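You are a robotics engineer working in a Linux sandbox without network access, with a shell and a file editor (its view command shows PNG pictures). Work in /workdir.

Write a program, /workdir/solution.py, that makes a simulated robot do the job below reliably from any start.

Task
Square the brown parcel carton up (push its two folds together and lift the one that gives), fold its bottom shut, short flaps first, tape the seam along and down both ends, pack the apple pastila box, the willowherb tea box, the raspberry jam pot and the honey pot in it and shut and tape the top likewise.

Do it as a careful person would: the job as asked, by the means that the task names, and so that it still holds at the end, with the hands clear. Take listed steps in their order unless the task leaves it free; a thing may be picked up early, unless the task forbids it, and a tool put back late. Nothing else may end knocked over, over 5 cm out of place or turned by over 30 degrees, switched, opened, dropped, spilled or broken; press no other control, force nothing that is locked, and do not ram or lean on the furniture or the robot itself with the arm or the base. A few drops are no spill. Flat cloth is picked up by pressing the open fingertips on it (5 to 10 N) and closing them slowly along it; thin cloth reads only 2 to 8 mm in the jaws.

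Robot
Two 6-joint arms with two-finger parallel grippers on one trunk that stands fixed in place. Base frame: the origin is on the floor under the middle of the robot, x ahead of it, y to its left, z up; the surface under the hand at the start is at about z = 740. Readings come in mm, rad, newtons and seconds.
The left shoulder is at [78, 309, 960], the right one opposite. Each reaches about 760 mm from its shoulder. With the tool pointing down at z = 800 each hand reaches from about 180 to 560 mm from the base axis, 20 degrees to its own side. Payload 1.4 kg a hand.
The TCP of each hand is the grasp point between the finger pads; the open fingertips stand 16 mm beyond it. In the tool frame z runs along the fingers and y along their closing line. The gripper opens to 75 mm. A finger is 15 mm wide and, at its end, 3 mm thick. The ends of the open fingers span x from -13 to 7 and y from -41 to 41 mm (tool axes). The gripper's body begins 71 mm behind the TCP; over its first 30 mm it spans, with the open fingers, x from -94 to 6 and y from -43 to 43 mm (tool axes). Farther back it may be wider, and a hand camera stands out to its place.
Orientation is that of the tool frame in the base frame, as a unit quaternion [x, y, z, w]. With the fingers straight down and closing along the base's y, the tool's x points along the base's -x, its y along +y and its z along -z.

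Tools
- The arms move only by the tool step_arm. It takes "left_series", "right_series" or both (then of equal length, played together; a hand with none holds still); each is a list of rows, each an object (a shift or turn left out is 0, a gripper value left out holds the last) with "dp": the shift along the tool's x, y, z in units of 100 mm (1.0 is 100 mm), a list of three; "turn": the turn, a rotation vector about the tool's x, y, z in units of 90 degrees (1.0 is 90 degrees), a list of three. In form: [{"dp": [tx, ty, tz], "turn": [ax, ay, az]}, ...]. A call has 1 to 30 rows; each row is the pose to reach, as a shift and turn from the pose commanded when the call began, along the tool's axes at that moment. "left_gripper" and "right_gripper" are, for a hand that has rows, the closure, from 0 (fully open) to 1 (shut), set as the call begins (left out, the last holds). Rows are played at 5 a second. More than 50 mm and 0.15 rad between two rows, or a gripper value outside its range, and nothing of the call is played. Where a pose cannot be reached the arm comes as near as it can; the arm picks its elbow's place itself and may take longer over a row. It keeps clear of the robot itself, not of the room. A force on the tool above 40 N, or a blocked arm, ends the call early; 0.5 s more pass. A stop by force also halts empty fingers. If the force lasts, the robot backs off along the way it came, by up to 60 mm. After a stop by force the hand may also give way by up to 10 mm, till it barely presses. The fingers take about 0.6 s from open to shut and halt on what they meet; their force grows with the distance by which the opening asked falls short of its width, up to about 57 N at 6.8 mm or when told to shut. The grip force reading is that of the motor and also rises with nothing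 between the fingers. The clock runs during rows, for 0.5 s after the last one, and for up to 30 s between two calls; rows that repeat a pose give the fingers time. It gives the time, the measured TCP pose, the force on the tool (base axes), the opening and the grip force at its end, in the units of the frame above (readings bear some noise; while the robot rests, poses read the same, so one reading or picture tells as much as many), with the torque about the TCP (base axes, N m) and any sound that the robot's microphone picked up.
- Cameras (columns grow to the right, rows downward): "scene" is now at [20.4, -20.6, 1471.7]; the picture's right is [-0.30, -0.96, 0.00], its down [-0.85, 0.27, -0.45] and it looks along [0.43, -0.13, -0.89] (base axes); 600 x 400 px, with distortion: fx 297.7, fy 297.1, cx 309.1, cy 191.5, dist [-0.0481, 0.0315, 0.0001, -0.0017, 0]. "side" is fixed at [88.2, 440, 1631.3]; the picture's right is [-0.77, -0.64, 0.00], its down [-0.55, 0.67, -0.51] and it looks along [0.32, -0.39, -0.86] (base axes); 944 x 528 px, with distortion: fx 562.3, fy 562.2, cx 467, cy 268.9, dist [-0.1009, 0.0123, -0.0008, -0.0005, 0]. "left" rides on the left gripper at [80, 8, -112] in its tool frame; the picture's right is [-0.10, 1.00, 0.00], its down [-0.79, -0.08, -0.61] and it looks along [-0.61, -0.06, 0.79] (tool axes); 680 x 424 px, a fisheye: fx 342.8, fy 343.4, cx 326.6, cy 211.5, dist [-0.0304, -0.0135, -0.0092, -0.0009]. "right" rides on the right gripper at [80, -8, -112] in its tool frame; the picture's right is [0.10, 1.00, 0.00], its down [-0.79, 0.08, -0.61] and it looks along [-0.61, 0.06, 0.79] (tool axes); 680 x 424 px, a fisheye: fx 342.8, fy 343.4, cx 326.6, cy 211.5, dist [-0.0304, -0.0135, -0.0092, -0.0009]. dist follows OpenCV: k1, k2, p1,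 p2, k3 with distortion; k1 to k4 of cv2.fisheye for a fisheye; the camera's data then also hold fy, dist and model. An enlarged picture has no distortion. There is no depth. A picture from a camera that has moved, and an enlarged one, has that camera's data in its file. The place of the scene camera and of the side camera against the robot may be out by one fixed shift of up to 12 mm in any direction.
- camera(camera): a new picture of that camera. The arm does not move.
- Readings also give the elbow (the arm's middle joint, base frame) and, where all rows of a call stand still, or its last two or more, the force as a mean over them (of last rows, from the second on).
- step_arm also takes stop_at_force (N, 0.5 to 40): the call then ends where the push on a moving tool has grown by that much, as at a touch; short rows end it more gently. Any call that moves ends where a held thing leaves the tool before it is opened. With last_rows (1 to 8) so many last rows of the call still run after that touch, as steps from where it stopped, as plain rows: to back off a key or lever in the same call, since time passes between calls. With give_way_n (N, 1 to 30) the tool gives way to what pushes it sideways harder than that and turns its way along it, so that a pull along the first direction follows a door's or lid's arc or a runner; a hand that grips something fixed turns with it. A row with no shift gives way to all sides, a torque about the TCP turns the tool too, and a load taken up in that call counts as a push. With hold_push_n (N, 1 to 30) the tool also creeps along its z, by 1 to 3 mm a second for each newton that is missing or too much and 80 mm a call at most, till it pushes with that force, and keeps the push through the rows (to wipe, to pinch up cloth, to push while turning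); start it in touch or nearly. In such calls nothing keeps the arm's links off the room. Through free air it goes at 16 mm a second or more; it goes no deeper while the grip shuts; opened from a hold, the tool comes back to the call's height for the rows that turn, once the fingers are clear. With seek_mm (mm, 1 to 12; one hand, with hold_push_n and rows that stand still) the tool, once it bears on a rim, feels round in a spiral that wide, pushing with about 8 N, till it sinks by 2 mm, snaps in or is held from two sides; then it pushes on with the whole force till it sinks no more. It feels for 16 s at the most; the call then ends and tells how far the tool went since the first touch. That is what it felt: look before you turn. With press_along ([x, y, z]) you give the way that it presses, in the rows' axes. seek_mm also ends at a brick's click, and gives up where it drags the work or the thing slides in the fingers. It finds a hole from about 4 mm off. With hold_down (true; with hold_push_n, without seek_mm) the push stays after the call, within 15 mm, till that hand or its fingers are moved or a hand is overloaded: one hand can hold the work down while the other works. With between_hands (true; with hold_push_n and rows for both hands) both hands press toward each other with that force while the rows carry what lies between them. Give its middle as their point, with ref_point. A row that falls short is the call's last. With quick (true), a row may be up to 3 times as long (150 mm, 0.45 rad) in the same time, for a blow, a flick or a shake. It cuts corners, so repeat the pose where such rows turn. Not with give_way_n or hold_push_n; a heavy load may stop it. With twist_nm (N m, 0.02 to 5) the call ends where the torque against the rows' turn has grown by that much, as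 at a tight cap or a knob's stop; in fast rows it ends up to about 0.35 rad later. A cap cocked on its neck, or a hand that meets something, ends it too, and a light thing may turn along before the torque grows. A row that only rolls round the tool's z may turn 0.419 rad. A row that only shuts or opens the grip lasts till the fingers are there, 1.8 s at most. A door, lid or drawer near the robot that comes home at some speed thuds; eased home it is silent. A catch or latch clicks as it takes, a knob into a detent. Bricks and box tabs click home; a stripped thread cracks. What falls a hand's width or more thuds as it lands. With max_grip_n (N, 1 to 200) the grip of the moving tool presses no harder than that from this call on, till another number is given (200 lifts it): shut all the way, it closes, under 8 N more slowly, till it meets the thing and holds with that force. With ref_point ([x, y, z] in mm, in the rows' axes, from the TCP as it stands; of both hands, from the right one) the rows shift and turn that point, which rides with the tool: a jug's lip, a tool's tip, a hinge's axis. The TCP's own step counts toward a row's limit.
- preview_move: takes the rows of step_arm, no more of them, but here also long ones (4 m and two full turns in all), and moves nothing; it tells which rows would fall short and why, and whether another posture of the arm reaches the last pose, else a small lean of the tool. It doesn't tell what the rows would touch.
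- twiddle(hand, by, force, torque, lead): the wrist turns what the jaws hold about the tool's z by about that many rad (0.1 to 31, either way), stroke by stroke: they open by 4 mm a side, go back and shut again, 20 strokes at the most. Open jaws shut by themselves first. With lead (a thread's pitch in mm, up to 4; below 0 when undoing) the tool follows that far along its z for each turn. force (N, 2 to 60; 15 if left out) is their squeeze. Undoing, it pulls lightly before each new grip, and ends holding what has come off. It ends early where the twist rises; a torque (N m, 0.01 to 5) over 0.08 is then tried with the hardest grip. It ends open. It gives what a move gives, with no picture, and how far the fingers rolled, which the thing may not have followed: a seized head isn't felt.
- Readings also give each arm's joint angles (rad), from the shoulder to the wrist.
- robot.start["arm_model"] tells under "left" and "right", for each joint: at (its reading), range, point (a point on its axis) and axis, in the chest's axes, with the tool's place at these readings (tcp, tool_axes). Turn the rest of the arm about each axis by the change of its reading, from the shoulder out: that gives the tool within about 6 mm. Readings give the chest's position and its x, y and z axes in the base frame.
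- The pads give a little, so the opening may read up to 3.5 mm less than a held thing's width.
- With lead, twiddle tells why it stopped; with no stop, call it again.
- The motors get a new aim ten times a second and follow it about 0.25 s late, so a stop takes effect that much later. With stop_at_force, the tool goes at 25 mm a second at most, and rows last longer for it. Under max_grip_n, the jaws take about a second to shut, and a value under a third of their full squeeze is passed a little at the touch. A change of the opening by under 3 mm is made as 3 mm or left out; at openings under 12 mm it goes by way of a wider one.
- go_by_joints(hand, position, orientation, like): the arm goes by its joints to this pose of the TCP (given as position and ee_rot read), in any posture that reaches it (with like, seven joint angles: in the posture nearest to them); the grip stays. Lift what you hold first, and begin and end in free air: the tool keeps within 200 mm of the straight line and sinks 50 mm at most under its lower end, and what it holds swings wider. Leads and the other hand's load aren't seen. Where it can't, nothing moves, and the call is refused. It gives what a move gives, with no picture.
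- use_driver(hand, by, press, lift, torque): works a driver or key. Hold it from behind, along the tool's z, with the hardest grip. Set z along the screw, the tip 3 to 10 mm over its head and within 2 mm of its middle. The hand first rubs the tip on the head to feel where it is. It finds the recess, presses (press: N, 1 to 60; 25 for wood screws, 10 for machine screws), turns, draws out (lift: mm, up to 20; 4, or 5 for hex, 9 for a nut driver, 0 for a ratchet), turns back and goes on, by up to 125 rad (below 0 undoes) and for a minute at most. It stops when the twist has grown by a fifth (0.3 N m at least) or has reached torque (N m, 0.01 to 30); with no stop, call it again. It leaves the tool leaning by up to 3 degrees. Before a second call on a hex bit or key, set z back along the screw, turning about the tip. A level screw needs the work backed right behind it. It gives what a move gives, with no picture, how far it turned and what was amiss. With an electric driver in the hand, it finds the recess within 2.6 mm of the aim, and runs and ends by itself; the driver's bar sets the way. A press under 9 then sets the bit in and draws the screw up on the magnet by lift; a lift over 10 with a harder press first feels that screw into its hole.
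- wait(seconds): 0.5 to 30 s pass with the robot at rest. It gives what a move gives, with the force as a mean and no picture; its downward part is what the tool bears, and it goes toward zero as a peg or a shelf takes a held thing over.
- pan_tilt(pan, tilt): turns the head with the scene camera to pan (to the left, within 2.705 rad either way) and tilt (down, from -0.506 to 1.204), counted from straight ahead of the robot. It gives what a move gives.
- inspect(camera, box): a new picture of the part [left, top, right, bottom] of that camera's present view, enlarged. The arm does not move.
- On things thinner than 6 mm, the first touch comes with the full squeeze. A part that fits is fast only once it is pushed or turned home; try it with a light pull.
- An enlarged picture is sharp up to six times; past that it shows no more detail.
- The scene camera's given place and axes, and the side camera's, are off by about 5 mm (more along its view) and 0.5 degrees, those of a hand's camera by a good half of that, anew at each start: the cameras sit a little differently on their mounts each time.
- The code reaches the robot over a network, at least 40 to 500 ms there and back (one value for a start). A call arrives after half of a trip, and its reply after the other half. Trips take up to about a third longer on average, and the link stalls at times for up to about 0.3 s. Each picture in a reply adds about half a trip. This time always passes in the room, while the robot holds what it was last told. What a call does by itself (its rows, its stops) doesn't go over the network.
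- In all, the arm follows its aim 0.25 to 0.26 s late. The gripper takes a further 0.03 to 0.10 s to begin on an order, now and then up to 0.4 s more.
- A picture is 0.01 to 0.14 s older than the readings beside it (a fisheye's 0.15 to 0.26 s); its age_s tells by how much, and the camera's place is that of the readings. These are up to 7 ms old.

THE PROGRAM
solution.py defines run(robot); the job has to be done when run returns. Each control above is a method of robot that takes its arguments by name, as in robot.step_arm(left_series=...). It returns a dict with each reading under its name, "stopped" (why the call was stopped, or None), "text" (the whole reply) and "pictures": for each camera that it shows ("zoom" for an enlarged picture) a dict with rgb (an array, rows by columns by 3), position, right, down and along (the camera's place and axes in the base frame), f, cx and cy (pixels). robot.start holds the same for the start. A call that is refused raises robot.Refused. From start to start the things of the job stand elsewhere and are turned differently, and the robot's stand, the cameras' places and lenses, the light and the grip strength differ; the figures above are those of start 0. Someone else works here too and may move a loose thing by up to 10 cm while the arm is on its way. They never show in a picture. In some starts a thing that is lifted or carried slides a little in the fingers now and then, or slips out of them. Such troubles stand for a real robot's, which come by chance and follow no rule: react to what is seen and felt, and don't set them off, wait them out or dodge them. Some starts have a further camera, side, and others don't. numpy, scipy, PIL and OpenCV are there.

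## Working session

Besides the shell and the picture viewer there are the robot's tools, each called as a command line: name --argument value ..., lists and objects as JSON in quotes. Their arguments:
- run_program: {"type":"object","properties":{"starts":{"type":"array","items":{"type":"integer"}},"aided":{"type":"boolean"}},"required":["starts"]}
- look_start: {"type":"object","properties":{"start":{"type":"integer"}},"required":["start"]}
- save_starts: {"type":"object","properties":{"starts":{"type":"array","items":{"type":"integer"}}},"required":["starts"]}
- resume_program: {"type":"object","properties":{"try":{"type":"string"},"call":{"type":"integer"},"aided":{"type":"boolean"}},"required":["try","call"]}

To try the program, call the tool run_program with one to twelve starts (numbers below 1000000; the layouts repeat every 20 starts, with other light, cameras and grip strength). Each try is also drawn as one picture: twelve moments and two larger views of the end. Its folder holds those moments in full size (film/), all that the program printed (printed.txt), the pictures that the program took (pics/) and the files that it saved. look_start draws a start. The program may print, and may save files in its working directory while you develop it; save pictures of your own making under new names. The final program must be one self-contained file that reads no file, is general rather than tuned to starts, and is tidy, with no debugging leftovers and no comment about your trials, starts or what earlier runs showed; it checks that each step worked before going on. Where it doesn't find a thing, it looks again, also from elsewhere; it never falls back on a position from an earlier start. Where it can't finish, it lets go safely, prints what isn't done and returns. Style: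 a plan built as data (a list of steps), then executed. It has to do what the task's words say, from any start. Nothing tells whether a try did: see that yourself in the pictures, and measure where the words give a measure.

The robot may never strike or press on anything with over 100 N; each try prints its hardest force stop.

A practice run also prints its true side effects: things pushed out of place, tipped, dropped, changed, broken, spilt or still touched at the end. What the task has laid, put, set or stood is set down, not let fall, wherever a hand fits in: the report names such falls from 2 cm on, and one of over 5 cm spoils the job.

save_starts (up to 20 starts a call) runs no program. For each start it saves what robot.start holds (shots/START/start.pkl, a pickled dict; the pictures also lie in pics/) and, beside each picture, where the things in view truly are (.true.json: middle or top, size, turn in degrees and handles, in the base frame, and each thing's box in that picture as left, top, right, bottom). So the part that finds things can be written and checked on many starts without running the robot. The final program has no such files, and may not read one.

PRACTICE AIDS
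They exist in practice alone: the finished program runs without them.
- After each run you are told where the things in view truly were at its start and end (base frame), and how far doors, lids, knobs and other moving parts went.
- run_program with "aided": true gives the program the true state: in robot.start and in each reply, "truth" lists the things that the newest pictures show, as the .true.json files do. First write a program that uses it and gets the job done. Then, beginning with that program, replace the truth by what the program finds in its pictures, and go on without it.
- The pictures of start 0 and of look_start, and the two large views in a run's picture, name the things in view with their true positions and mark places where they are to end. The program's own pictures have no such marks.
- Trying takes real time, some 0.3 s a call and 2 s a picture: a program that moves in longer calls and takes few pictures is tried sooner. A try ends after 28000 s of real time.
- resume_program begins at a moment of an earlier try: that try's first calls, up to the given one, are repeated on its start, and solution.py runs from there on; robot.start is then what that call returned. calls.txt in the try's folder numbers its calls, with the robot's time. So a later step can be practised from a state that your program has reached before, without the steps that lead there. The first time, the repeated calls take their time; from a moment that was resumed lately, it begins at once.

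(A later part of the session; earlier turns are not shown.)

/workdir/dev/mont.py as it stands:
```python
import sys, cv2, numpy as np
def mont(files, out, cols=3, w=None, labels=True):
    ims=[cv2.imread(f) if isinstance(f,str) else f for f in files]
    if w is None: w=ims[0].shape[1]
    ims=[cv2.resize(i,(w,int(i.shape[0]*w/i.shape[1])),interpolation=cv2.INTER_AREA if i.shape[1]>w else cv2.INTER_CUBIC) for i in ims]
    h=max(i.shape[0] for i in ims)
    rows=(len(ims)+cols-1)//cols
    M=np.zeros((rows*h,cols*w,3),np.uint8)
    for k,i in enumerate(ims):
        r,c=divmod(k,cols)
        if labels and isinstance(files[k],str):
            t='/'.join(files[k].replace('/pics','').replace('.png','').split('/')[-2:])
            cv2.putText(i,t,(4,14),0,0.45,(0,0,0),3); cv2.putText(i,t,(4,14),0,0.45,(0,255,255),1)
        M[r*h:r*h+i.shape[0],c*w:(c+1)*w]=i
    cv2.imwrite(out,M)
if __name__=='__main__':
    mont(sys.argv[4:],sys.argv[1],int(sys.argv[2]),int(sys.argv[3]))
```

View /workdir/view/a.png

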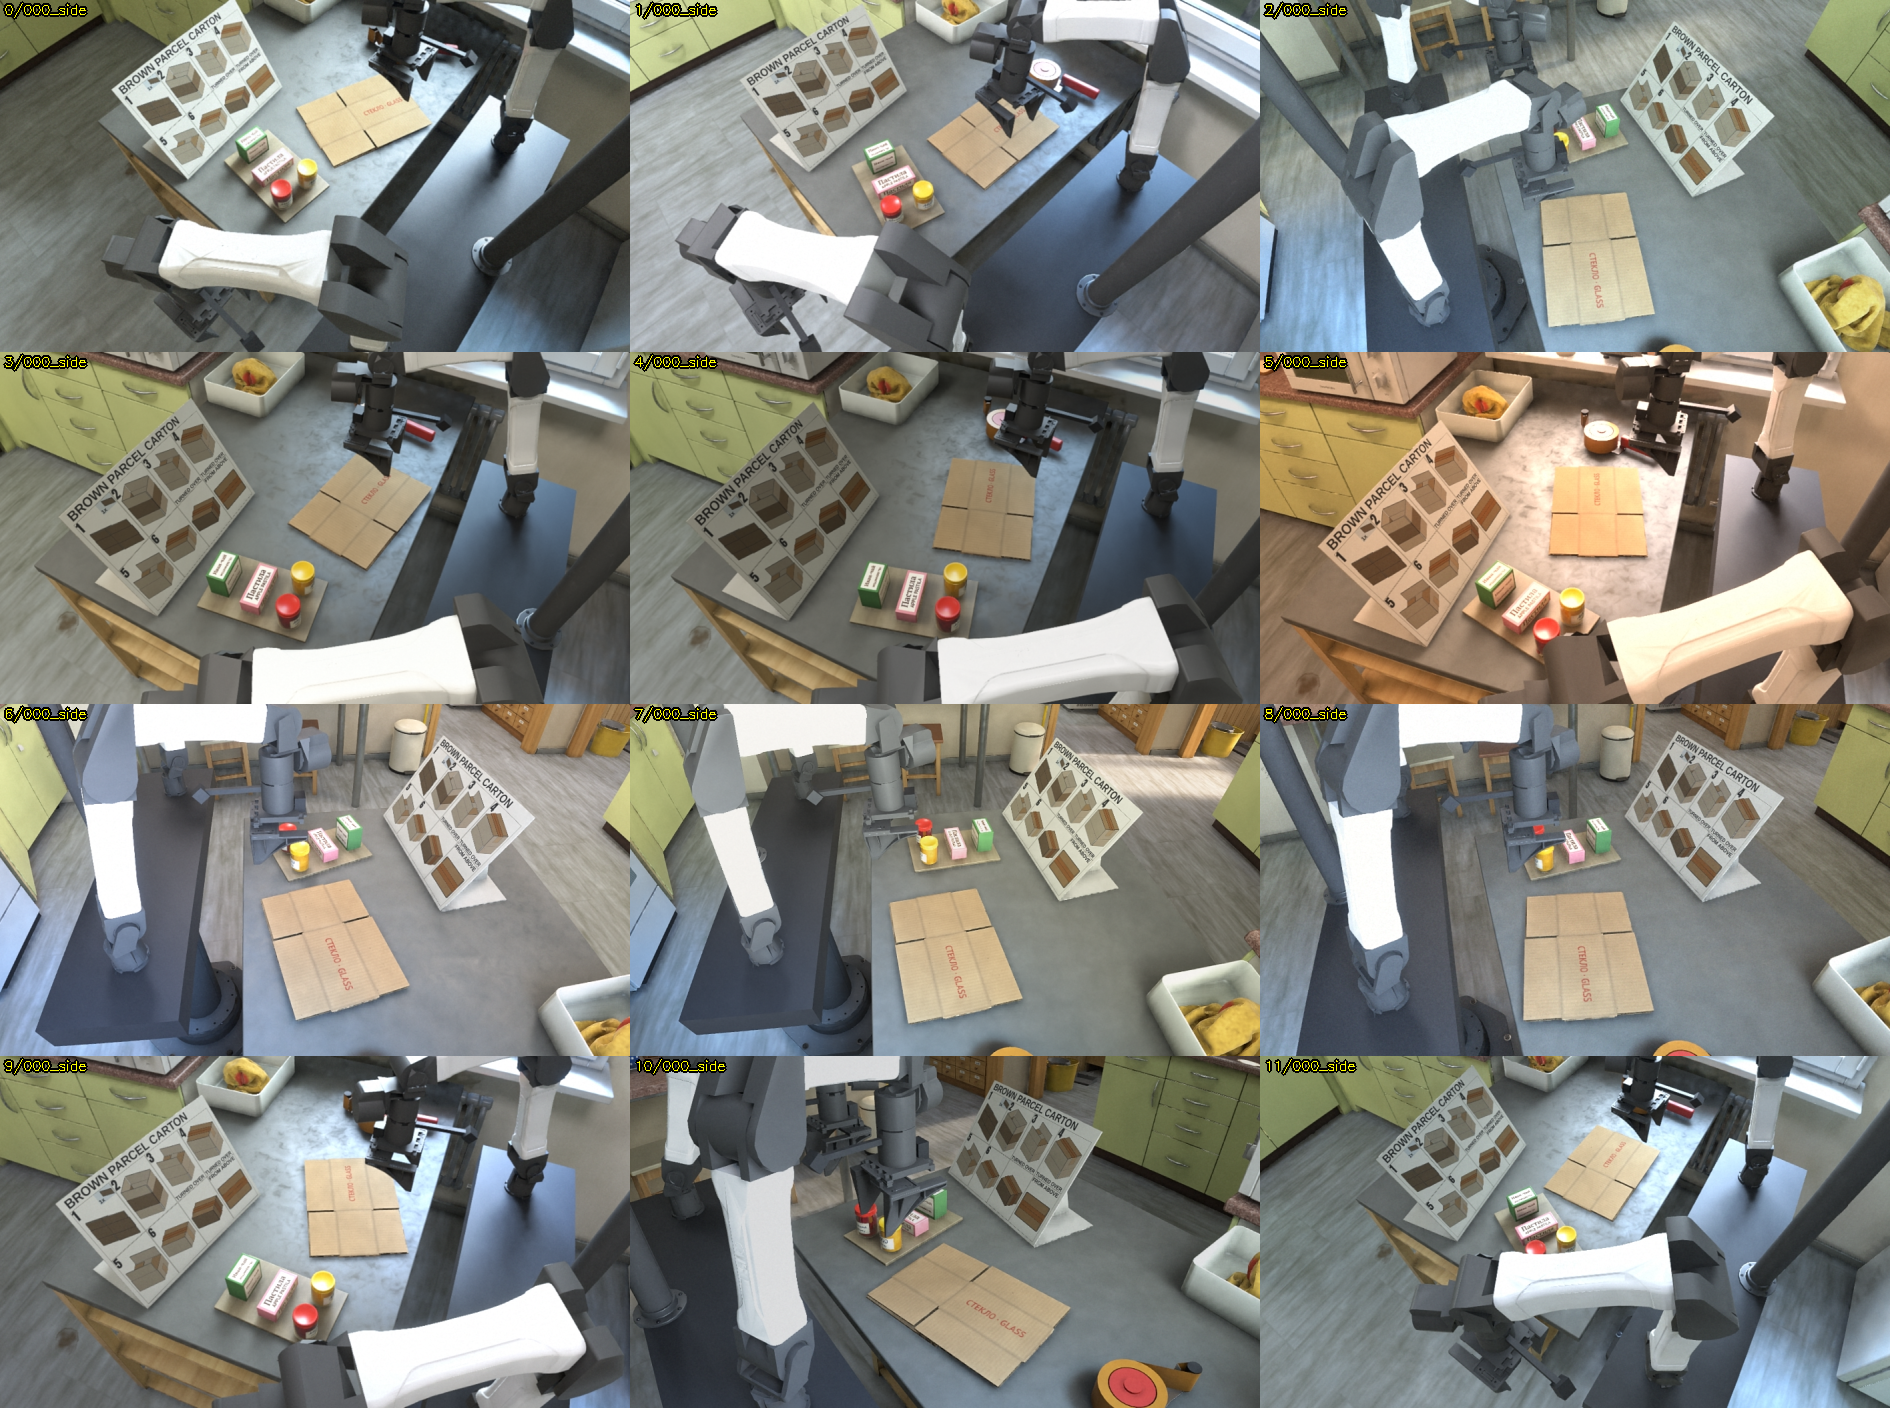

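```bash
cd /workdir && cat > solution.py <<'E'
import numpy as np, cv2, json
def proj(p,P):
    d=np.array(P,float)-p['position']
    x=d@p['right']/(d@p['along']); y=d@p['down']/(d@p['along'])
    return p['cx']+p['f']*x, p['cy']+p['f']*y
def run(robot):
    r=robot.go_by_joints(hand='right',position=[200,-300,1100],orientation=[0,1,0,0])
    print(r['text'])
    r=robot.pan_tilt(pan=0.05,tilt=0.75)
    print(r['text'], list(r['pictures']))
    r=robot.camera(camera='scene')
    p=r['pictures']['scene']
    u,v=proj(p,[720,50,900])
    r=robot.inspect(camera='scene',box=[int(u-100),int(v-66),int(u+100),int(v+66)])
    print(r['text'], r['pictures']['zoom']['rgb'].shape)
    for du,dv in ((-45,-25),(45,-25),(-45,25),(45,25)):
        robot.inspect(camera='scene',box=[int(u+du-50),int(v+dv-33),int(u+du+50),int(v+dv+33)])
    r=robot.go_by_joints(hand='right',position=[300,-100,1100],orientation=[0,1,0,0])
    r=robot.go_by_joints(hand='right',position=[50,-560,1000],orientation=[0.5,0.866,0,0])
    r=robot.pan_tilt(pan=-0.9,tilt=0.8)
    r=robot.camera(camera='scene')
    p=r['pictures']['scene']
    g=[t for t in r['truth'] if 'gun' in t['name']]
    print(json.dumps(r['truth']))
    u,v=proj(p,g[0]['centre'])
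    r=robot.inspect(camera='scene',box=[int(u-60),int(v-40),int(u+60),int(v+40)])
    c=g[0]['centre']
    r=robot.go_by_joints(hand='right',position=[c[0]+40,c[1],900],orientation=[0,1,0,0])
    r=robot.camera(camera='right')
    r=robot.step_arm(right_series=[{'dp':[0,0,-0.1]}])
    print(r['text'], list(r['pictures']), list(r))
E
```

```text
(no output)
```

run_program --starts '[0]' --aided true

```text
start 0: the program crashed; ended at 0 s after 1 calls; force stops 0; side effects: none; picture: runs/002_start0/film.png
truly, at the start (base frame, mm): brown parcel carton middle [466.0, -163.0, 742.0], turned -114.0 degrees; apple pastila box middle [515.0, 89.0, 765.0], turned -97.0 degrees; brown parcel carton inside top [425.0, -145.0, 813.0], turned -114.0 degrees; willowherb tea box middle [599.0, 78.0, 783.0], turned -97.0 degrees; raspberry jam pot middle [434.0, 144.0, 785.0], turned -97.0 degrees; honey pot middle [423.0, 57.0, 785.0], turned -97.0 degrees; brown parcel carton back bottom flap middle [330.0, -256.0, 751.0], turned to 0.0 degrees (shut 90.0, open 0.0); brown parcel carton front bottom flap middle [387.0, -128.0, 742.0], turned to 0.0 degrees (shut 90.0, open 0.0); brown parcel carton right bottom flap middle [322.0, -285.0, 744.0], turned to -0.0 degrees (shut 90.0, open 0.0); brown parcel carton left bottom flap middle [403.0, -102.0, 748.0], turned to 0.0 degrees (shut 90.0, open 0.0); brown parcel carton back wall middle [410.0, -291.0, 751.0], turned to 178.0 degrees (shut 90.0, open 0.0); brown parcel carton left wall middle [478.0, -136.0, 748.0], turned to 2.0 degrees (shut 90.0, open 0.0); brown parcel carton back top flap middle [489.0, -326.0, 751.0], turned to 0.0 degrees (shut 90.0, open 0.0); brown parcel carton front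 top flap middle [545.0, -198.0, 742.0], turned to 0.0 degrees (shut 90.0, open 0.0); brown parcel carton left top flap middle [553.0, -169.0, 748.0], turned to 0.0 degrees (shut 90.0, open 0.0); parcel goods board middle [508.0, 90.0, 744.0], turned -97.0 degrees
truly, at the end (base frame, mm): brown parcel carton middle [466.0, -163.0, 742.0], turned -114.0 degrees; apple pastila box middle [515.0, 89.0, 765.0], turned -97.0 degrees; brown parcel carton inside top [425.0, -145.0, 813.0], turned -114.0 degrees; willowherb tea box middle [599.0, 78.0, 783.0], turned -97.0 degrees; raspberry jam pot middle [434.0, 144.0, 785.0], turned -97.0 degrees; honey pot middle [423.0, 57.0, 785.0], turned -97.0 degrees; brown parcel carton back bottom flap middle [330.0, -256.0, 751.0], turned to 0.0 degrees (shut 90.0, open 0.0); brown parcel carton front bottom flap middle [387.0, -128.0, 742.0], turned to 0.0 degrees (shut 90.0, open 0.0); brown parcel carton right bottom flap middle [322.0, -285.0, 744.0], turned to -0.0 degrees (shut 90.0, open 0.0); brown parcel carton left bottom flap middle [403.0, -102.0, 748.0], turned to 0.0 degrees (shut 90.0, open 0.0); brown parcel carton back wall middle [410.0, -291.0, 751.0], turned to 178.0 degrees (shut 90.0, open 0.0); brown parcel carton left wall middle [478.0, -136.0, 748.0], turned to 2.0 degrees (shut 90.0, open 0.0); brown parcel carton back top flap middle [489.0, -326.0, 751.0], turned to 0.0 degrees (shut 90.0, open 0.0); brown parcel carton front top flap middle [545.0, -198.0, 742.0], turned to 0.0 degrees (shut 90.0, open 0.0); brown parcel carton left top flap middle [553.0, -169.0, 748.0], turned to 0.0 degrees (shut 90.0, open 0.0); parcel goods board middle [508.0, 90.0, 744.0], turned -97.0 degrees
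truly, parts that move: brown parcel carton back bottom flap turns from 90 (shut) to 0 (open) degrees: 0 at the start, 0 to 0 on the way, 0 at the end; brown parcel carton front bottom flap turns from 90 (shut) to 0 (open) degrees: 0 at the start, 0 to 0 on the way, 0 at the end; brown parcel carton right bottom flap turns from 90 (shut) to 0 (open) degrees: -0 at the start, -0 to -0 on the way, -0 at the end; brown parcel carton left bottom flap turns from 90 (shut) to 0 (open) degrees: 0 at the start, 0 to 0 on the way, 0 at the end; brown parcel carton back wall turns from 90 (shut) to 0 (open) degrees: 178 at the start, 178 to 178 on the way, 178 at the end; brown parcel carton left wall turns from 90 (shut) to 0 (open) degrees: 2 at the start, 2 to 2 on the way, 2 at the end; brown parcel carton back top flap turns from 90 (shut) to 0 (open) degrees: 0 at the start, 0 to 0 on the way, 0 at the end; brown parcel carton front top flap turns from 90 (shut) to 0 (open) degrees: 0 at the start, 0 to 0 on the way, 0 at the end
Traceback (most recent call last):
  File "solution.py", line 7, in run
    r=robot.go_by_joints(hand='right',position=[200,-300,1100],orientation=[0,1,0,0])
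Refused: it found no way there; nothing moved
```

```bash
cd /workdir && cat > dev/kin.py <<'E'
import numpy as np, pickle
from scipy.spatial.transform import Rotation as Rot
def rot(axis,a):
    x,y,z=axis; c,s=np.cos(a),np.sin(a); C=1-c
    return np.array([[c+x*x*C,x*y*C-z*s,x*z*C+y*s],[y*x*C+z*s,c+y*y*C,y*z*C-x*s],[z*x*C-y*s,z*y*C+x*s,c+z*z*C]])
class Arm:
    def __init__(s,start,hand):
        m=start['arm_model'][hand]; k=[0,1,3,4,5,6]
        o=np.array(start['chest position'])
        s.at=np.array(m['at'])[k]; s.rng=np.array(m['range'])[k]
        s.pt=np.array(m['point'])[k]+o; s.ax=np.array(m['axis'])[k]; s.ax/=np.linalg.norm(s.ax,axis=1)[:,None]
        s.tcp=np.array(m['tcp'])+o; s.R=np.array(m['tool_axes']).T
    def fk(s,q):
        R=np.eye(3); t=np.zeros(3); P=[];A=[]
        for i in range(6):
            p=R@s.pt[i]+t; a=R@s.ax[i]; P.append(p);A.append(a)
            D=rot(a,q[i]-s.at[i]); R=D@R; t=D@(t-p)+p
        return R@s.tcp+t, R@s.R, np.array(P), np.array(A)
if __name__=='__main__':
    np.set_printoptions(precision=3,suppress=True)
    for st in (0,5):
      d=pickle.load(open(f'/workdir/shots/{st}/start.pkl','rb'))
      for h in ('left','right'):
        a=Arm(d,h)
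        print(h, Rot.from_matrix(a.R).as_quat(), d[h+'_ee_rot'])
        p,R,P,A=a.fk([0,0,np.pi/2,0,np.pi/2,0])
        print(p);print(R);print(np.hstack([P,A]))
E
python3 dev/kin.py; ls runs/002_start0 runs/002_start0/*
```

```text
left [-0.001  1.     0.005 -0.004] [-0.002, 1.0, 0.005, -0.004]
[ 565.263  300.027 1239.963]
[[ 0. -0.  1.]
 [ 0.  1.  0.]
 [-1.  0.  0.]]
[[  60.     300.     919.       0.       0.      -1.   ]
 [  80.     300.021  959.9     -0.       1.       0.   ]
 [  80.021  300.018 1223.859   -0.       1.       0.   ]
 [ 324.964  299.993 1283.908   -0.       1.      -0.   ]
 [ 398.953  300.059 1323.445    0.       0.       1.   ]
 [ 434.267  300.04  1283.916   -1.      -0.      -0.   ]]
right [-0.002  1.     0.007  0.002] [-0.002, 1.0, 0.007, 0.003]
[ 565.189 -299.997 1239.916]
[[ 0.  0.  1.]
 [-0.  1. -0.]
 [-1. -0.  0.]]
[[  60.    -300.     919.       0.       0.       1.   ]
 [  80.036 -299.985  959.9      0.       1.       0.   ]
 [  80.001 -299.935 1223.937    0.       1.       0.   ]
 [ 324.972 -299.971 1283.846    0.       1.       0.   ]
 [ 398.969 -300.029 1323.363    0.      -0.      -1.   ]
 [ 434.18  -299.999 1283.919    1.      -0.       0.   ]]
left [-0.003  1.     0.002  0.   ] [-0.003, 1.0, 0.002, 0.001]
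[ 565.346  300.076 1239.932]
[[ 0. -0.  1.]
 [ 0.  1.  0.]
 [-1.  0. -0.]]
[[  60.     300.     919.       0.       0.      -1.   ]
 [  80.     300.021  959.9     -0.       1.       0.   ]
 [  79.999  299.929 1223.89    -0.       1.       0.   ]
 [ 324.985  299.945 1283.939   -0.       1.      -0.   ]
 [ 398.996  300.044 1323.421   -0.      -0.       1.   ]
 [ 434.286  300.017 1283.952   -1.      -0.       0.   ]]
right [ 0.     1.     0.005 -0.001] [0.0, 1.0, 0.004, -0.001]
[ 565.289 -299.943 1239.956]
[[ 0.  0.  1.]
 [-0.  1. -0.]
 [-1. -0.  0.]]
[[  60.    -300.     919.       0.       0.       1.   ]
 [  80.036 -299.967  959.9     -0.       1.       0.   ]
 [  79.977 -299.967 1223.903   -0.       1.       0.   ]
 [ 324.996 -299.961 1283.91    -0.       1.       0.   ]
 [ 398.993 -300.032 1323.4      0.       0.      -1.   ]
 [ 434.299 -299.972 1283.908    1.      -0.       0.   ]]
runs/002_start0/film.png
runs/002_start0/printed.txt
runs/002_start0/solution.py

runs/002_start0:
film
film.png
pics
printed.txt
solution.py

runs/002_start0/film:
00_0s.png
01_0s.png
02_0s.png
03_0s.png
04_0s.png
05_0s.png
06_0s.png
07_0s.png
08_0s.png
09_0s.png
10_0s.png
11_0s.png

runs/002_start0/pics:
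000_left.json
000_left.png
000_right.json
000_right.png
000_scene.json
000_scene.png
000_side.json
000_side.png
```

```bash
cd /workdir && cat > dev/kin2.py <<'E'
import numpy as np
from scipy.spatial.transform import Rotation as Rot
BASE={'left':np.array([60.,300.,960.]),'right':np.array([60.,-300.,960.])}
LIM=np.array([[-2.583,3.019],[-1.536,2.059],[0.035,3.054],[-1.536,1.536],[0.035,3.107],[-2.059,2.059]])
L1,L2,A2=264.,np.hypot(245,60),np.arctan2(60,245)
def ik(hand,p,R):
    """joint angles in the right arm's convention"""
    W=np.asarray(p,float)-44*R[:,0]-166.3*R[:,2]-BASE[hand]
    q1=np.arctan2(W[1],W[0]); e=np.array([np.cos(q1),np.sin(q1),0]); n=np.array([-e[1],e[0],0])
    z=R[:,2]; pitch=np.arctan2(-z[2],z@e)
    d=np.cos(pitch)*e-np.sin(pitch)*np.array([0,0,1.])
    q5=np.pi/2-np.arcsin(np.clip(z@n,-1,1))
    x0=np.cross(n,d)
    q6=np.arctan2(np.cross(x0,R[:,0])@z,x0@R[:,0])
    r=np.hypot(W[0],W[1])-20-74*np.cos(pitch); h=W[2]+74*np.sin(pitch)
    D=np.hypot(r,h)
    c=(L1**2+D**2-L2**2)/(2*L1*D)
    if abs(c)>1: return None
    up=np.arctan2(h,r)+np.arccos(c)
    q2=np.pi/2-up
    fore=np.arctan2(h-L1*np.sin(up),r-L1*np.cos(up))
    fp=A2-fore
    return np.array([q1,q2,fp-q2+np.pi/2,pitch-fp,q5,q6])
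def margin(hand,p,R):
    q=ik(hand,p,R)
    if q is None: return -9
    return min((q-LIM[:,0]).min(),(LIM[:,1]-q).min())
if __name__=='__main__':
    import pickle; from kin import Arm
    np.set_printoptions(precision=3,suppress=True)
    d=pickle.load(open('/workdir/shots/0/start.pkl','rb'))
    for h in ('left','right'):
        a=Arm(d,h)
        for q in ([0.3,0.5,1.2,0.4,1.0,0.7],[-0.6,1.0,1.9,-0.4,2.2,-1.7]):
            p,R,_,_=a.fk(q); print(h,q,ik(h,p,R))
    Rd=Rot.from_quat([0,1,0,0]).as_matrix()
    for pitch in (90,75,60,45,30,15,0):
        R=Rot.from_euler('y',pitch-90,degrees=True).as_matrix()@Rd
        print('pitch',pitch)
        for z in (750,800,850,900,950,1000,1050,1100):
            ok=[x for x in range(100,900,10) if margin('right',[x,-300,z],R)>0.02]
            print('   z',z,(ok[0]-60,ok[-1]-60) if ok else None,end='')
        print()
E
cd dev && python3 kin2.py; cd ..; python3 - <<'E'
s=open('solution.py').read()
s=s.replace("position=[200,-300,1100]","position=[250,-400,980]").replace("    r=robot.go_by_joints(hand='right',position=[300,-100,1100],orientation=[0,1,0,0])\n","").replace("position=[50,-560,1000],orientation=[0.5,0.866,0,0]","position=[100,-560,980],orientation=[0.5,0.866,0,0]")
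open('solution.py','w').write(s)
E
```

```text
left [0.3, 0.5, 1.2, 0.4, 1.0, 0.7] [-0.3    0.5    1.2    0.4    2.142 -0.7  ]
left [-0.6, 1.0, 1.9, -0.4, 2.2, -1.7] [ 0.6    1.     1.9   -0.4    0.942  1.7  ]
right [0.3, 0.5, 1.2, 0.4, 1.0, 0.7] [0.3   0.5   1.201 0.4   1.    0.7  ]
right [-0.6, 1.0, 1.9, -0.4, 2.2, -1.7] [-0.6  1.   1.9 -0.4  2.2 -1.7]
pitch 90
   z 750 (70, 490)   z 800 (40, 480)   z 850 (40, 470)   z 900 (40, 450)   z 950 (40, 410)   z 1000 (110, 340)   z 1050 None   z 1100 None
pitch 75
   z 750 (130, 550)   z 800 (80, 540)   z 850 (40, 530)   z 900 (40, 520)   z 950 (40, 490)   z 1000 (70, 460)   z 1050 (130, 400)   z 1100 None
pitch 60
   z 750 (190, 610)   z 800 (160, 610)   z 850 (70, 600)   z 900 (50, 580)   z 950 (50, 560)   z 1000 (60, 540)   z 1050 (90, 500)   z 1100 (130, 450)
pitch 45
   z 750 (250, 670)   z 800 (240, 670)   z 850 (140, 660)   z 900 (120, 650)   z 950 (90, 630)   z 1000 (90, 610)   z 1050 (90, 580)   z 1100 (90, 540)
pitch 30
   z 750 (330, 710)   z 800 (300, 720)   z 850 (290, 720)   z 900 (190, 710)   z 950 (160, 700)   z 1000 (130, 680)   z 1050 (130, 650)   z 1100 (130, 620)
pitch 15
   z 750 (470, 740)   z 800 (430, 750)   z 850 (350, 750)   z 900 (320, 750)   z 950 (220, 740)   z 1000 (200, 730)   z 1050 (160, 710)   z 1100 (150, 690)
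pitch 0
   z 750 (590, 740)   z 800 (570, 760)   z 850 (540, 770)   z 900 (480, 770)   z 950 (350, 770)   z 1000 (300, 760)   z 1050 (220, 750)   z 1100 (190, 740)
```

run_program --starts '[0]' --aided true

```text
start 0: the program crashed; ended at 8 s after 13 calls; force stops 0; side effects: none; picture: runs/003_start0/film.png
truly, at the start (base frame, mm): brown parcel carton middle [466.0, -163.0, 742.0], turned -114.0 degrees; apple pastila box middle [515.0, 89.0, 765.0], turned -97.0 degrees; brown parcel carton inside top [425.0, -145.0, 813.0], turned -114.0 degrees; willowherb tea box middle [599.0, 78.0, 783.0], turned -97.0 degrees; raspberry jam pot middle [434.0, 144.0, 785.0], turned -97.0 degrees; honey pot middle [423.0, 57.0, 785.0], turned -97.0 degrees; brown parcel carton back bottom flap middle [330.0, -256.0, 751.0], turned to 0.0 degrees (shut 90.0, open 0.0); brown parcel carton front bottom flap middle [387.0, -128.0, 742.0], turned to 0.0 degrees (shut 90.0, open 0.0); brown parcel carton right bottom flap middle [322.0, -285.0, 744.0], turned to -0.0 degrees (shut 90.0, open 0.0); brown parcel carton left bottom flap middle [403.0, -102.0, 748.0], turned to 0.0 degrees (shut 90.0, open 0.0); brown parcel carton back wall middle [410.0, -291.0, 751.0], turned to 178.0 degrees (shut 90.0, open 0.0); brown parcel carton left wall middle [478.0, -136.0, 748.0], turned to 2.0 degrees (shut 90.0, open 0.0); brown parcel carton back top flap middle [489.0, -326.0, 751.0], turned to 0.0 degrees (shut 90.0, open 0.0); brown parcel carton front top flap middle [545.0, -198.0, 742.0], turned to 0.0 degrees (shut 90.0, open 0.0); brown parcel carton left top flap middle [553.0, -169.0, 748.0], turned to 0.0 degrees (shut 90.0, open 0.0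); parcel goods board middle [508.0, 90.0, 744.0], turned -97.0 degrees
truly, at the end (base frame, mm): brown parcel carton middle [466.0, -163.0, 742.0], turned -114.0 degrees; apple pastila box middle [515.0, 89.0, 765.0], turned -97.0 degrees; brown parcel carton inside top [425.0, -145.0, 813.0], turned -114.0 degrees; willowherb tea box middle [599.0, 78.0, 783.0], turned -97.0 degrees; raspberry jam pot middle [434.0, 144.0, 785.0], turned -97.0 degrees; honey pot middle [423.0, 57.0, 785.0], turned -97.0 degrees; radio tuning knob middle [391.0, -803.0, 946.0], turned to 0.0 degrees (shut 0.0, open 270.0); brown parcel carton right bottom flap middle [322.0, -285.0, 744.0], turned to -0.0 degrees (shut 90.0, open 0.0); radio volume knob middle [438.0, -803.0, 946.0], turned to 0.0 degrees (shut 0.0, open 270.0); brown parcel carton back bottom flap middle [330.0, -256.0, 751.0], turned to 0.0 degrees (shut 90.0, open 0.0); brown parcel carton right wall middle [397.0, -319.0, 744.0], turned to 2.0 degrees (shut 90.0, open 0.0); red tape gun middle [472.0, -561.0, 769.0], turned 29.0 degrees
truly, parts that move: brown parcel carton back bottom flap turns from 90 (shut) to 0 (open) degrees: 0 at the start, 0 to 0 on the way, 0 at the end; brown parcel carton front bottom flap turns from 90 (shut) to 0 (open) degrees: 0 at the start, 0 to 0 on the way, 0 at the end; brown parcel carton right bottom flap turns from 90 (shut) to 0 (open) degrees: -0 at the start, -0 to -0 on the way, -0 at the end; brown parcel carton left bottom flap turns from 90 (shut) to 0 (open) degrees: 0 at the start, 0 to 0 on the way, 0 at the end; brown parcel carton back wall turns from 90 (shut) to 0 (open) degrees: 178 at the start, 178 to 178 on the way, 178 at the end; brown parcel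 carton left wall turns from 90 (shut) to 0 (open) degrees: 2 at the start, 2 to 2 on the way, 2 at the end; brown parcel carton back top flap turns from 90 (shut) to 0 (open) degrees: 0 at the start, 0 to 0 on the way, 0 at the end; brown parcel carton front top flap turns from 90 (shut) to 0 (open) degrees: 0 at the start, 0 to 0 on the way, 0 at the end
.0, 742.0], "size": [200.0, 101.0, 4.0], "yaw": -114.0, "tilt": 0, "foot_top_z": [740.0, 743.0]}, {"name": "apple pastila box", "centre": [515.0, 89.0, 765.0], "size": [110.0, 45.0, 35.0], "yaw": -97.0, "tilt": 0, "foot_top_z": [748.0, 783.0]}, {"name": "brown parcel carton inside", "top": [425.0, -145.0, 813.0], "size": [188.0, 128.0], "yaw": -114.0}, {"name": "willowherb tea box", "centre": [599.0, 78.0, 783.0], "size": [75.0, 45.0, 70.0], "yaw": -97.0, "tilt": 0, "foot_top_z": [748.0, 818.0]}, {"name": "raspberry jam pot", "centre": [434.0, 144.0, 785.0], "size": [52.0, 52.0, 74.0], "yaw": -97.0, "tilt": 0, "foot_top_z": [748.0, 821.0]}, {"name": "honey pot", "centre": [423.0, 57.0, 785.0], "size": [52.0, 52.0, 74.0], "yaw": -97.0, "tilt": 0, "foot_top_z": [748.0, 821.0]}, {"name": "radio tuning knob", "centre": [391.0, -803.0, 946.0], "handles": [[391.0, -801.0, 946.0]], "moves": "turns", "axis": [0.0, -1.0, 0.0], "pivot": [391.0, -811.0, 946.0], "now": 0.0, "shut_open": [0.0, 270.0]}, {"name": "brown parcel carton right bottom flap", "centre": [322.0, -285.0, 744.0], "handles": [[306.0, -254.0, 743.0]], "moves": "turns", "axis": [0.4, 0.91, -0.03], "pivot": [355.0, -300.0, 744.0], "now": -0.0, "shut_open": [90.0, 0.0]}, {"name": "radio volume knob", "centre": [438.0, -803.0, 946.0], "handles": [[438.0, -801.0, 946.0]], "moves": "turns", "axis": [0.0, -1.0, 0.0], "pivot": [438.0, -811.0, 946.0], "now": 0.0, "shut_open":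 [0.0, 270.0]}, {"name": "brown parcel carton back bottom flap", "centre": [330.0, -256.0, 751.0], "handles": [[293.0, -275.0, 751.0]], "moves": "turns", "axis": [-0.4, -0.92, 0.0], "pivot": [363.0, -271.0, 751.0], "now": 0.0, "shut_open": [90.0, 0.0]}, {"name": "red tape gun", "centre": [472.0, -561.0, 769.0], "size": [307.0, 125.0, 58.0], "yaw": 29.0, "tilt": 0, "foot_top_z": [740.0, 798.0], "handles": [[399.0, -621.0, 769.0]]}]
Traceback (most recent call last):
  File "solution.py", line 27, in run
    r=robot.go_by_joints(hand='right',position=[c[0]+40,c[1],900],orientation=[0,1,0,0])
Refused: it found no way there; nothing moved
```

```bash
cd /workdir && ls runs/003_start0/pics/*.png; head -c 2500 runs/003_start0/printed.txt; cat runs/003_start0/calls.txt; python3 dev/mont.py view/a.png 2 800 $(ls runs/003_start0/pics/*zoom*.png | sed -n 2,5p)
```

```text
runs/003_start0/pics/000_left.png
runs/003_start0/pics/000_right.png
runs/003_start0/pics/000_scene.png
runs/003_start0/pics/000_side.png
runs/003_start0/pics/003_scene.png
runs/003_start0/pics/004_zoom.png
runs/003_start0/pics/005_zoom.png
runs/003_start0/pics/006_zoom.png
runs/003_start0/pics/007_zoom.png
runs/003_start0/pics/008_zoom.png
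runs/003_start0/pics/011_scene.png
runs/003_start0/pics/012_zoom.png
clock: 1.4
left_position: [274.7, 441.5, 970.7]
left_ee_rot: [-0.001, 1.0, 0.005, -0.004]
left_ft_force: [-0.5, 0.4, -0.9]
left_ft_torque: [0.03, -0.03, 0.04]
left_opening: 75.0
left_finger_force: 0.0
left_joint angles: [-0.494, 0.089, 0.0, 1.77, 1.285, 1.585, -0.49]
left_elbow: [97.8, 321.0, 1223.2]
right_position: [250.4, -401.0, 980.4]
right_ee_rot: [-0.002, 1.0, -0.002, -0.002]
right_ft_force: [1.9, 0.3, 1.0]
right_ft_torque: [-0.03, 0.02, 0.01]
right_opening: 75.0
right_finger_force: 0.1
right_joint angles: [-0.403, -0.063, 0.0, 1.885, 1.321, 1.574, -0.407]
right_elbow: [63.0, -301.1, 1223.0]
chest position: [-0.0, 0.0, 959.9]
chest axes: [[1.0, -0.0001, 0.0], [0.0001, 1.0, 0.0], [0.0, 0.0, 1.0]]
head pan, tilt: [-0.3, 1.108]
clock: 2.8
left_position: [274.7, 441.5, 970.7]
left_ee_rot: [-0.001, 1.0, 0.005, -0.004]
left_ft_force: [-0.4, 0.2, -0.1]
left_ft_torque: [-0.01, 0.02, -0.04]
left_opening: 75.0
left_finger_force: 0.1
left_joint angles: [-0.494, 0.089, 0.0, 1.77, 1.285, 1.585, -0.49]
left_elbow: [97.8, 321.0, 1223.2]
right_position: [250.2, -401.0, 980.4]
right_ee_rot: [-0.001, 1.0, -0.002, -0.003]
right_ft_force: [0.8, 0.1, 0.5]
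right_ft_torque: [-0.01, 0.04, -0.01]
right_opening: 75.0
right_finger_force: 0.1
right_joint angles: [-0.403, -0.063, 0.0, 1.885, 1.321, 1.576, -0.405]
right_elbow: [63.0, -301.1, 1223.0]
chest position: [-0.0, 0.0, 959.9]
chest axes: [[1.0, 0.0, 0.0], [0.0, 1.0, 0.0], [0.0, 0.0, 1.0]]
head pan, tilt: [0.051, 0.75] []
2.97 times; it has an f, cx and cy of its own (396, 600, 3)
[{"name": "brown parcel carton", "centre": [466.0, -163.0, 742.0], "size": [200.0, 101.0, 4.0], "yaw": -114.0, "tilt": 0, "foot_top_z": [740.0, 743.0]}, {"name": "apple pastila box", "centre": [515.0, 89.0, 765.0], "size": [110.0, 45.0, 35.0], "yaw": -97.0, "tilt": 0, "foot_top_z": [748.0, 783.0]}, {"name": "brown parcel carton inside", "top": [425.0, -145.0, 813.0], "size": [188.0, 128.0], "yaw": -114.0}, {"name": "willowherb tea box", "centre": [599.0, 78.0, 783.0], "size": [75.0, 45.0, 70.0], "yaw": -97.0, "tilt": 0, "foot_top_z": [748.0, 818.0]}, {"name": "raspberry jam pot", "centre": [434.0, 144.0, 785.0], "size": [52.0, 52.0, 74.0], "yaw": -97.0, "tilt": 0, "foot_top_z": [748.0, 821.0]}, {"name": "honey pot", "centre": [423.0, 57.0, 785.0], "size": [52.0, 52.0, 74.0], "yaw": -97.0, "tilt": 0, "foot_top_z": [748.0, 821.0]}, {"name": "radio tuning knob", "centre": [391.0, -803.0, 946.0], "handles": [[391.0, -801.0, 946.0]], "moves": "turns",1 1.4 s go_by_joints
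2 2.8 s pan_tilt
3 2.9 s camera
4 3.1 s inspect
5 3.2 s inspect
6 3.4 s inspect
7 3.6 s inspect
8 3.8 s inspect
9 5.3 s go_by_joints
10 7.0 s pan_tilt
11 7.2 s camera
12 7.3 s inspect
```

View /workdir/view/a.png

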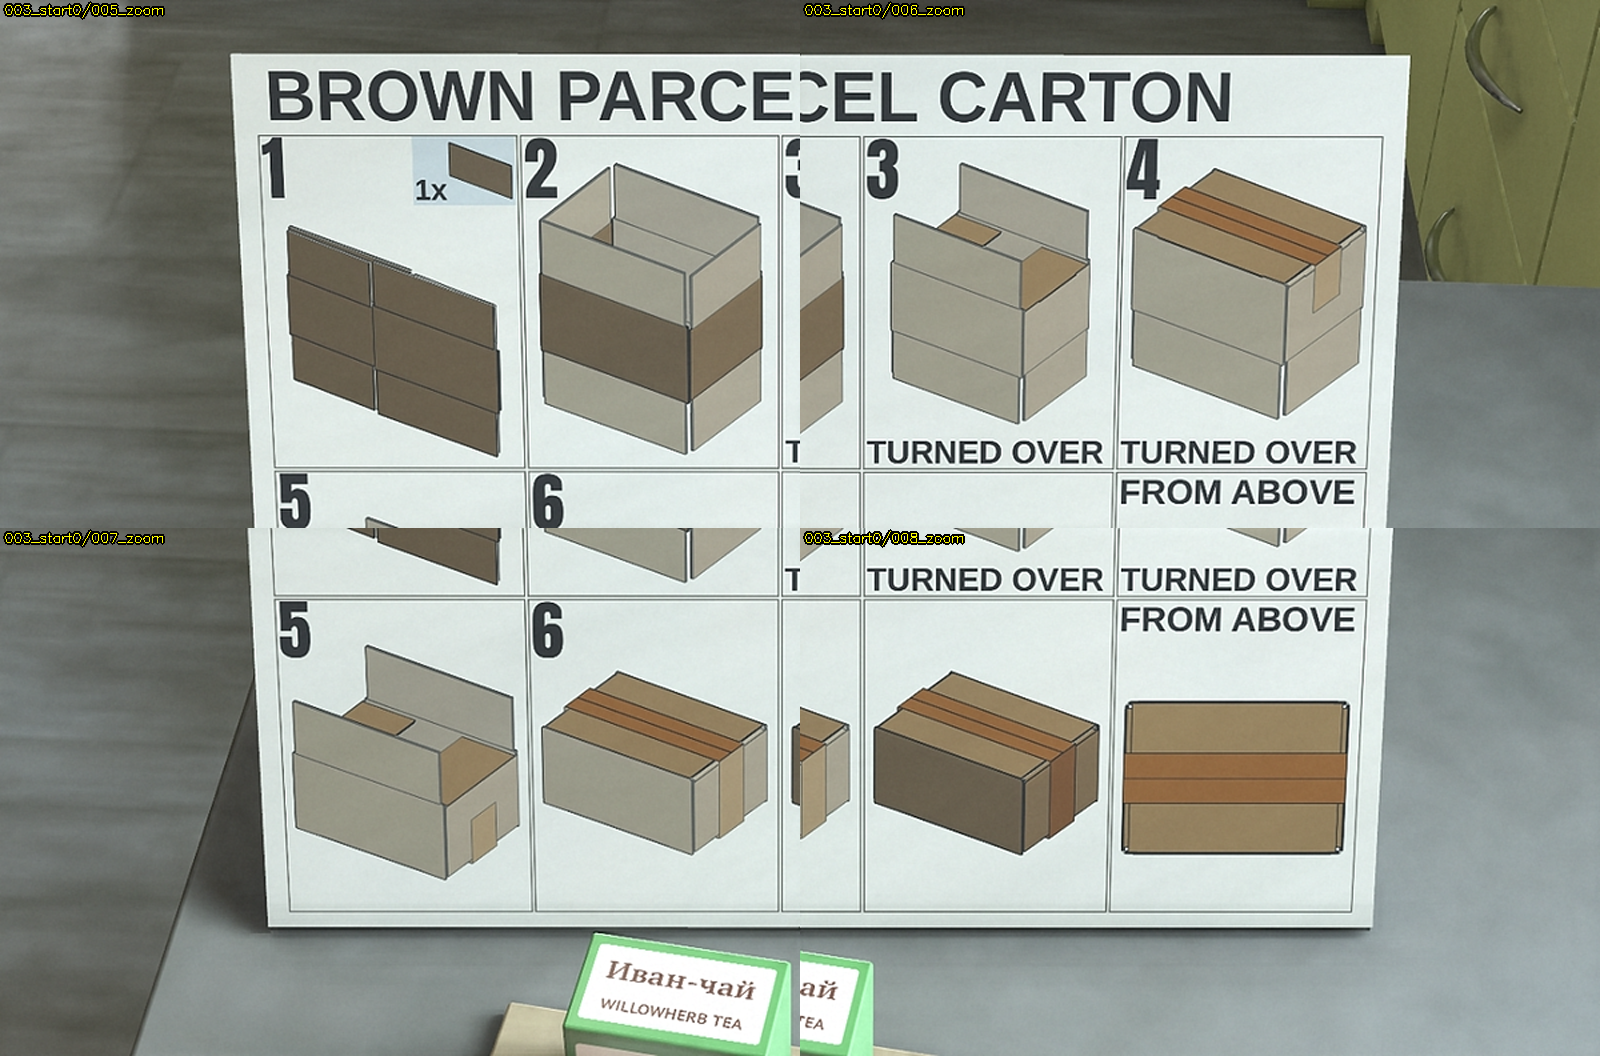

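```bash
cd /workdir && python3 dev/mont.py view/a.png 2 800 runs/003_start0/pics/011_scene.png runs/003_start0/pics/012_zoom.png
```

```text
(no output)
```

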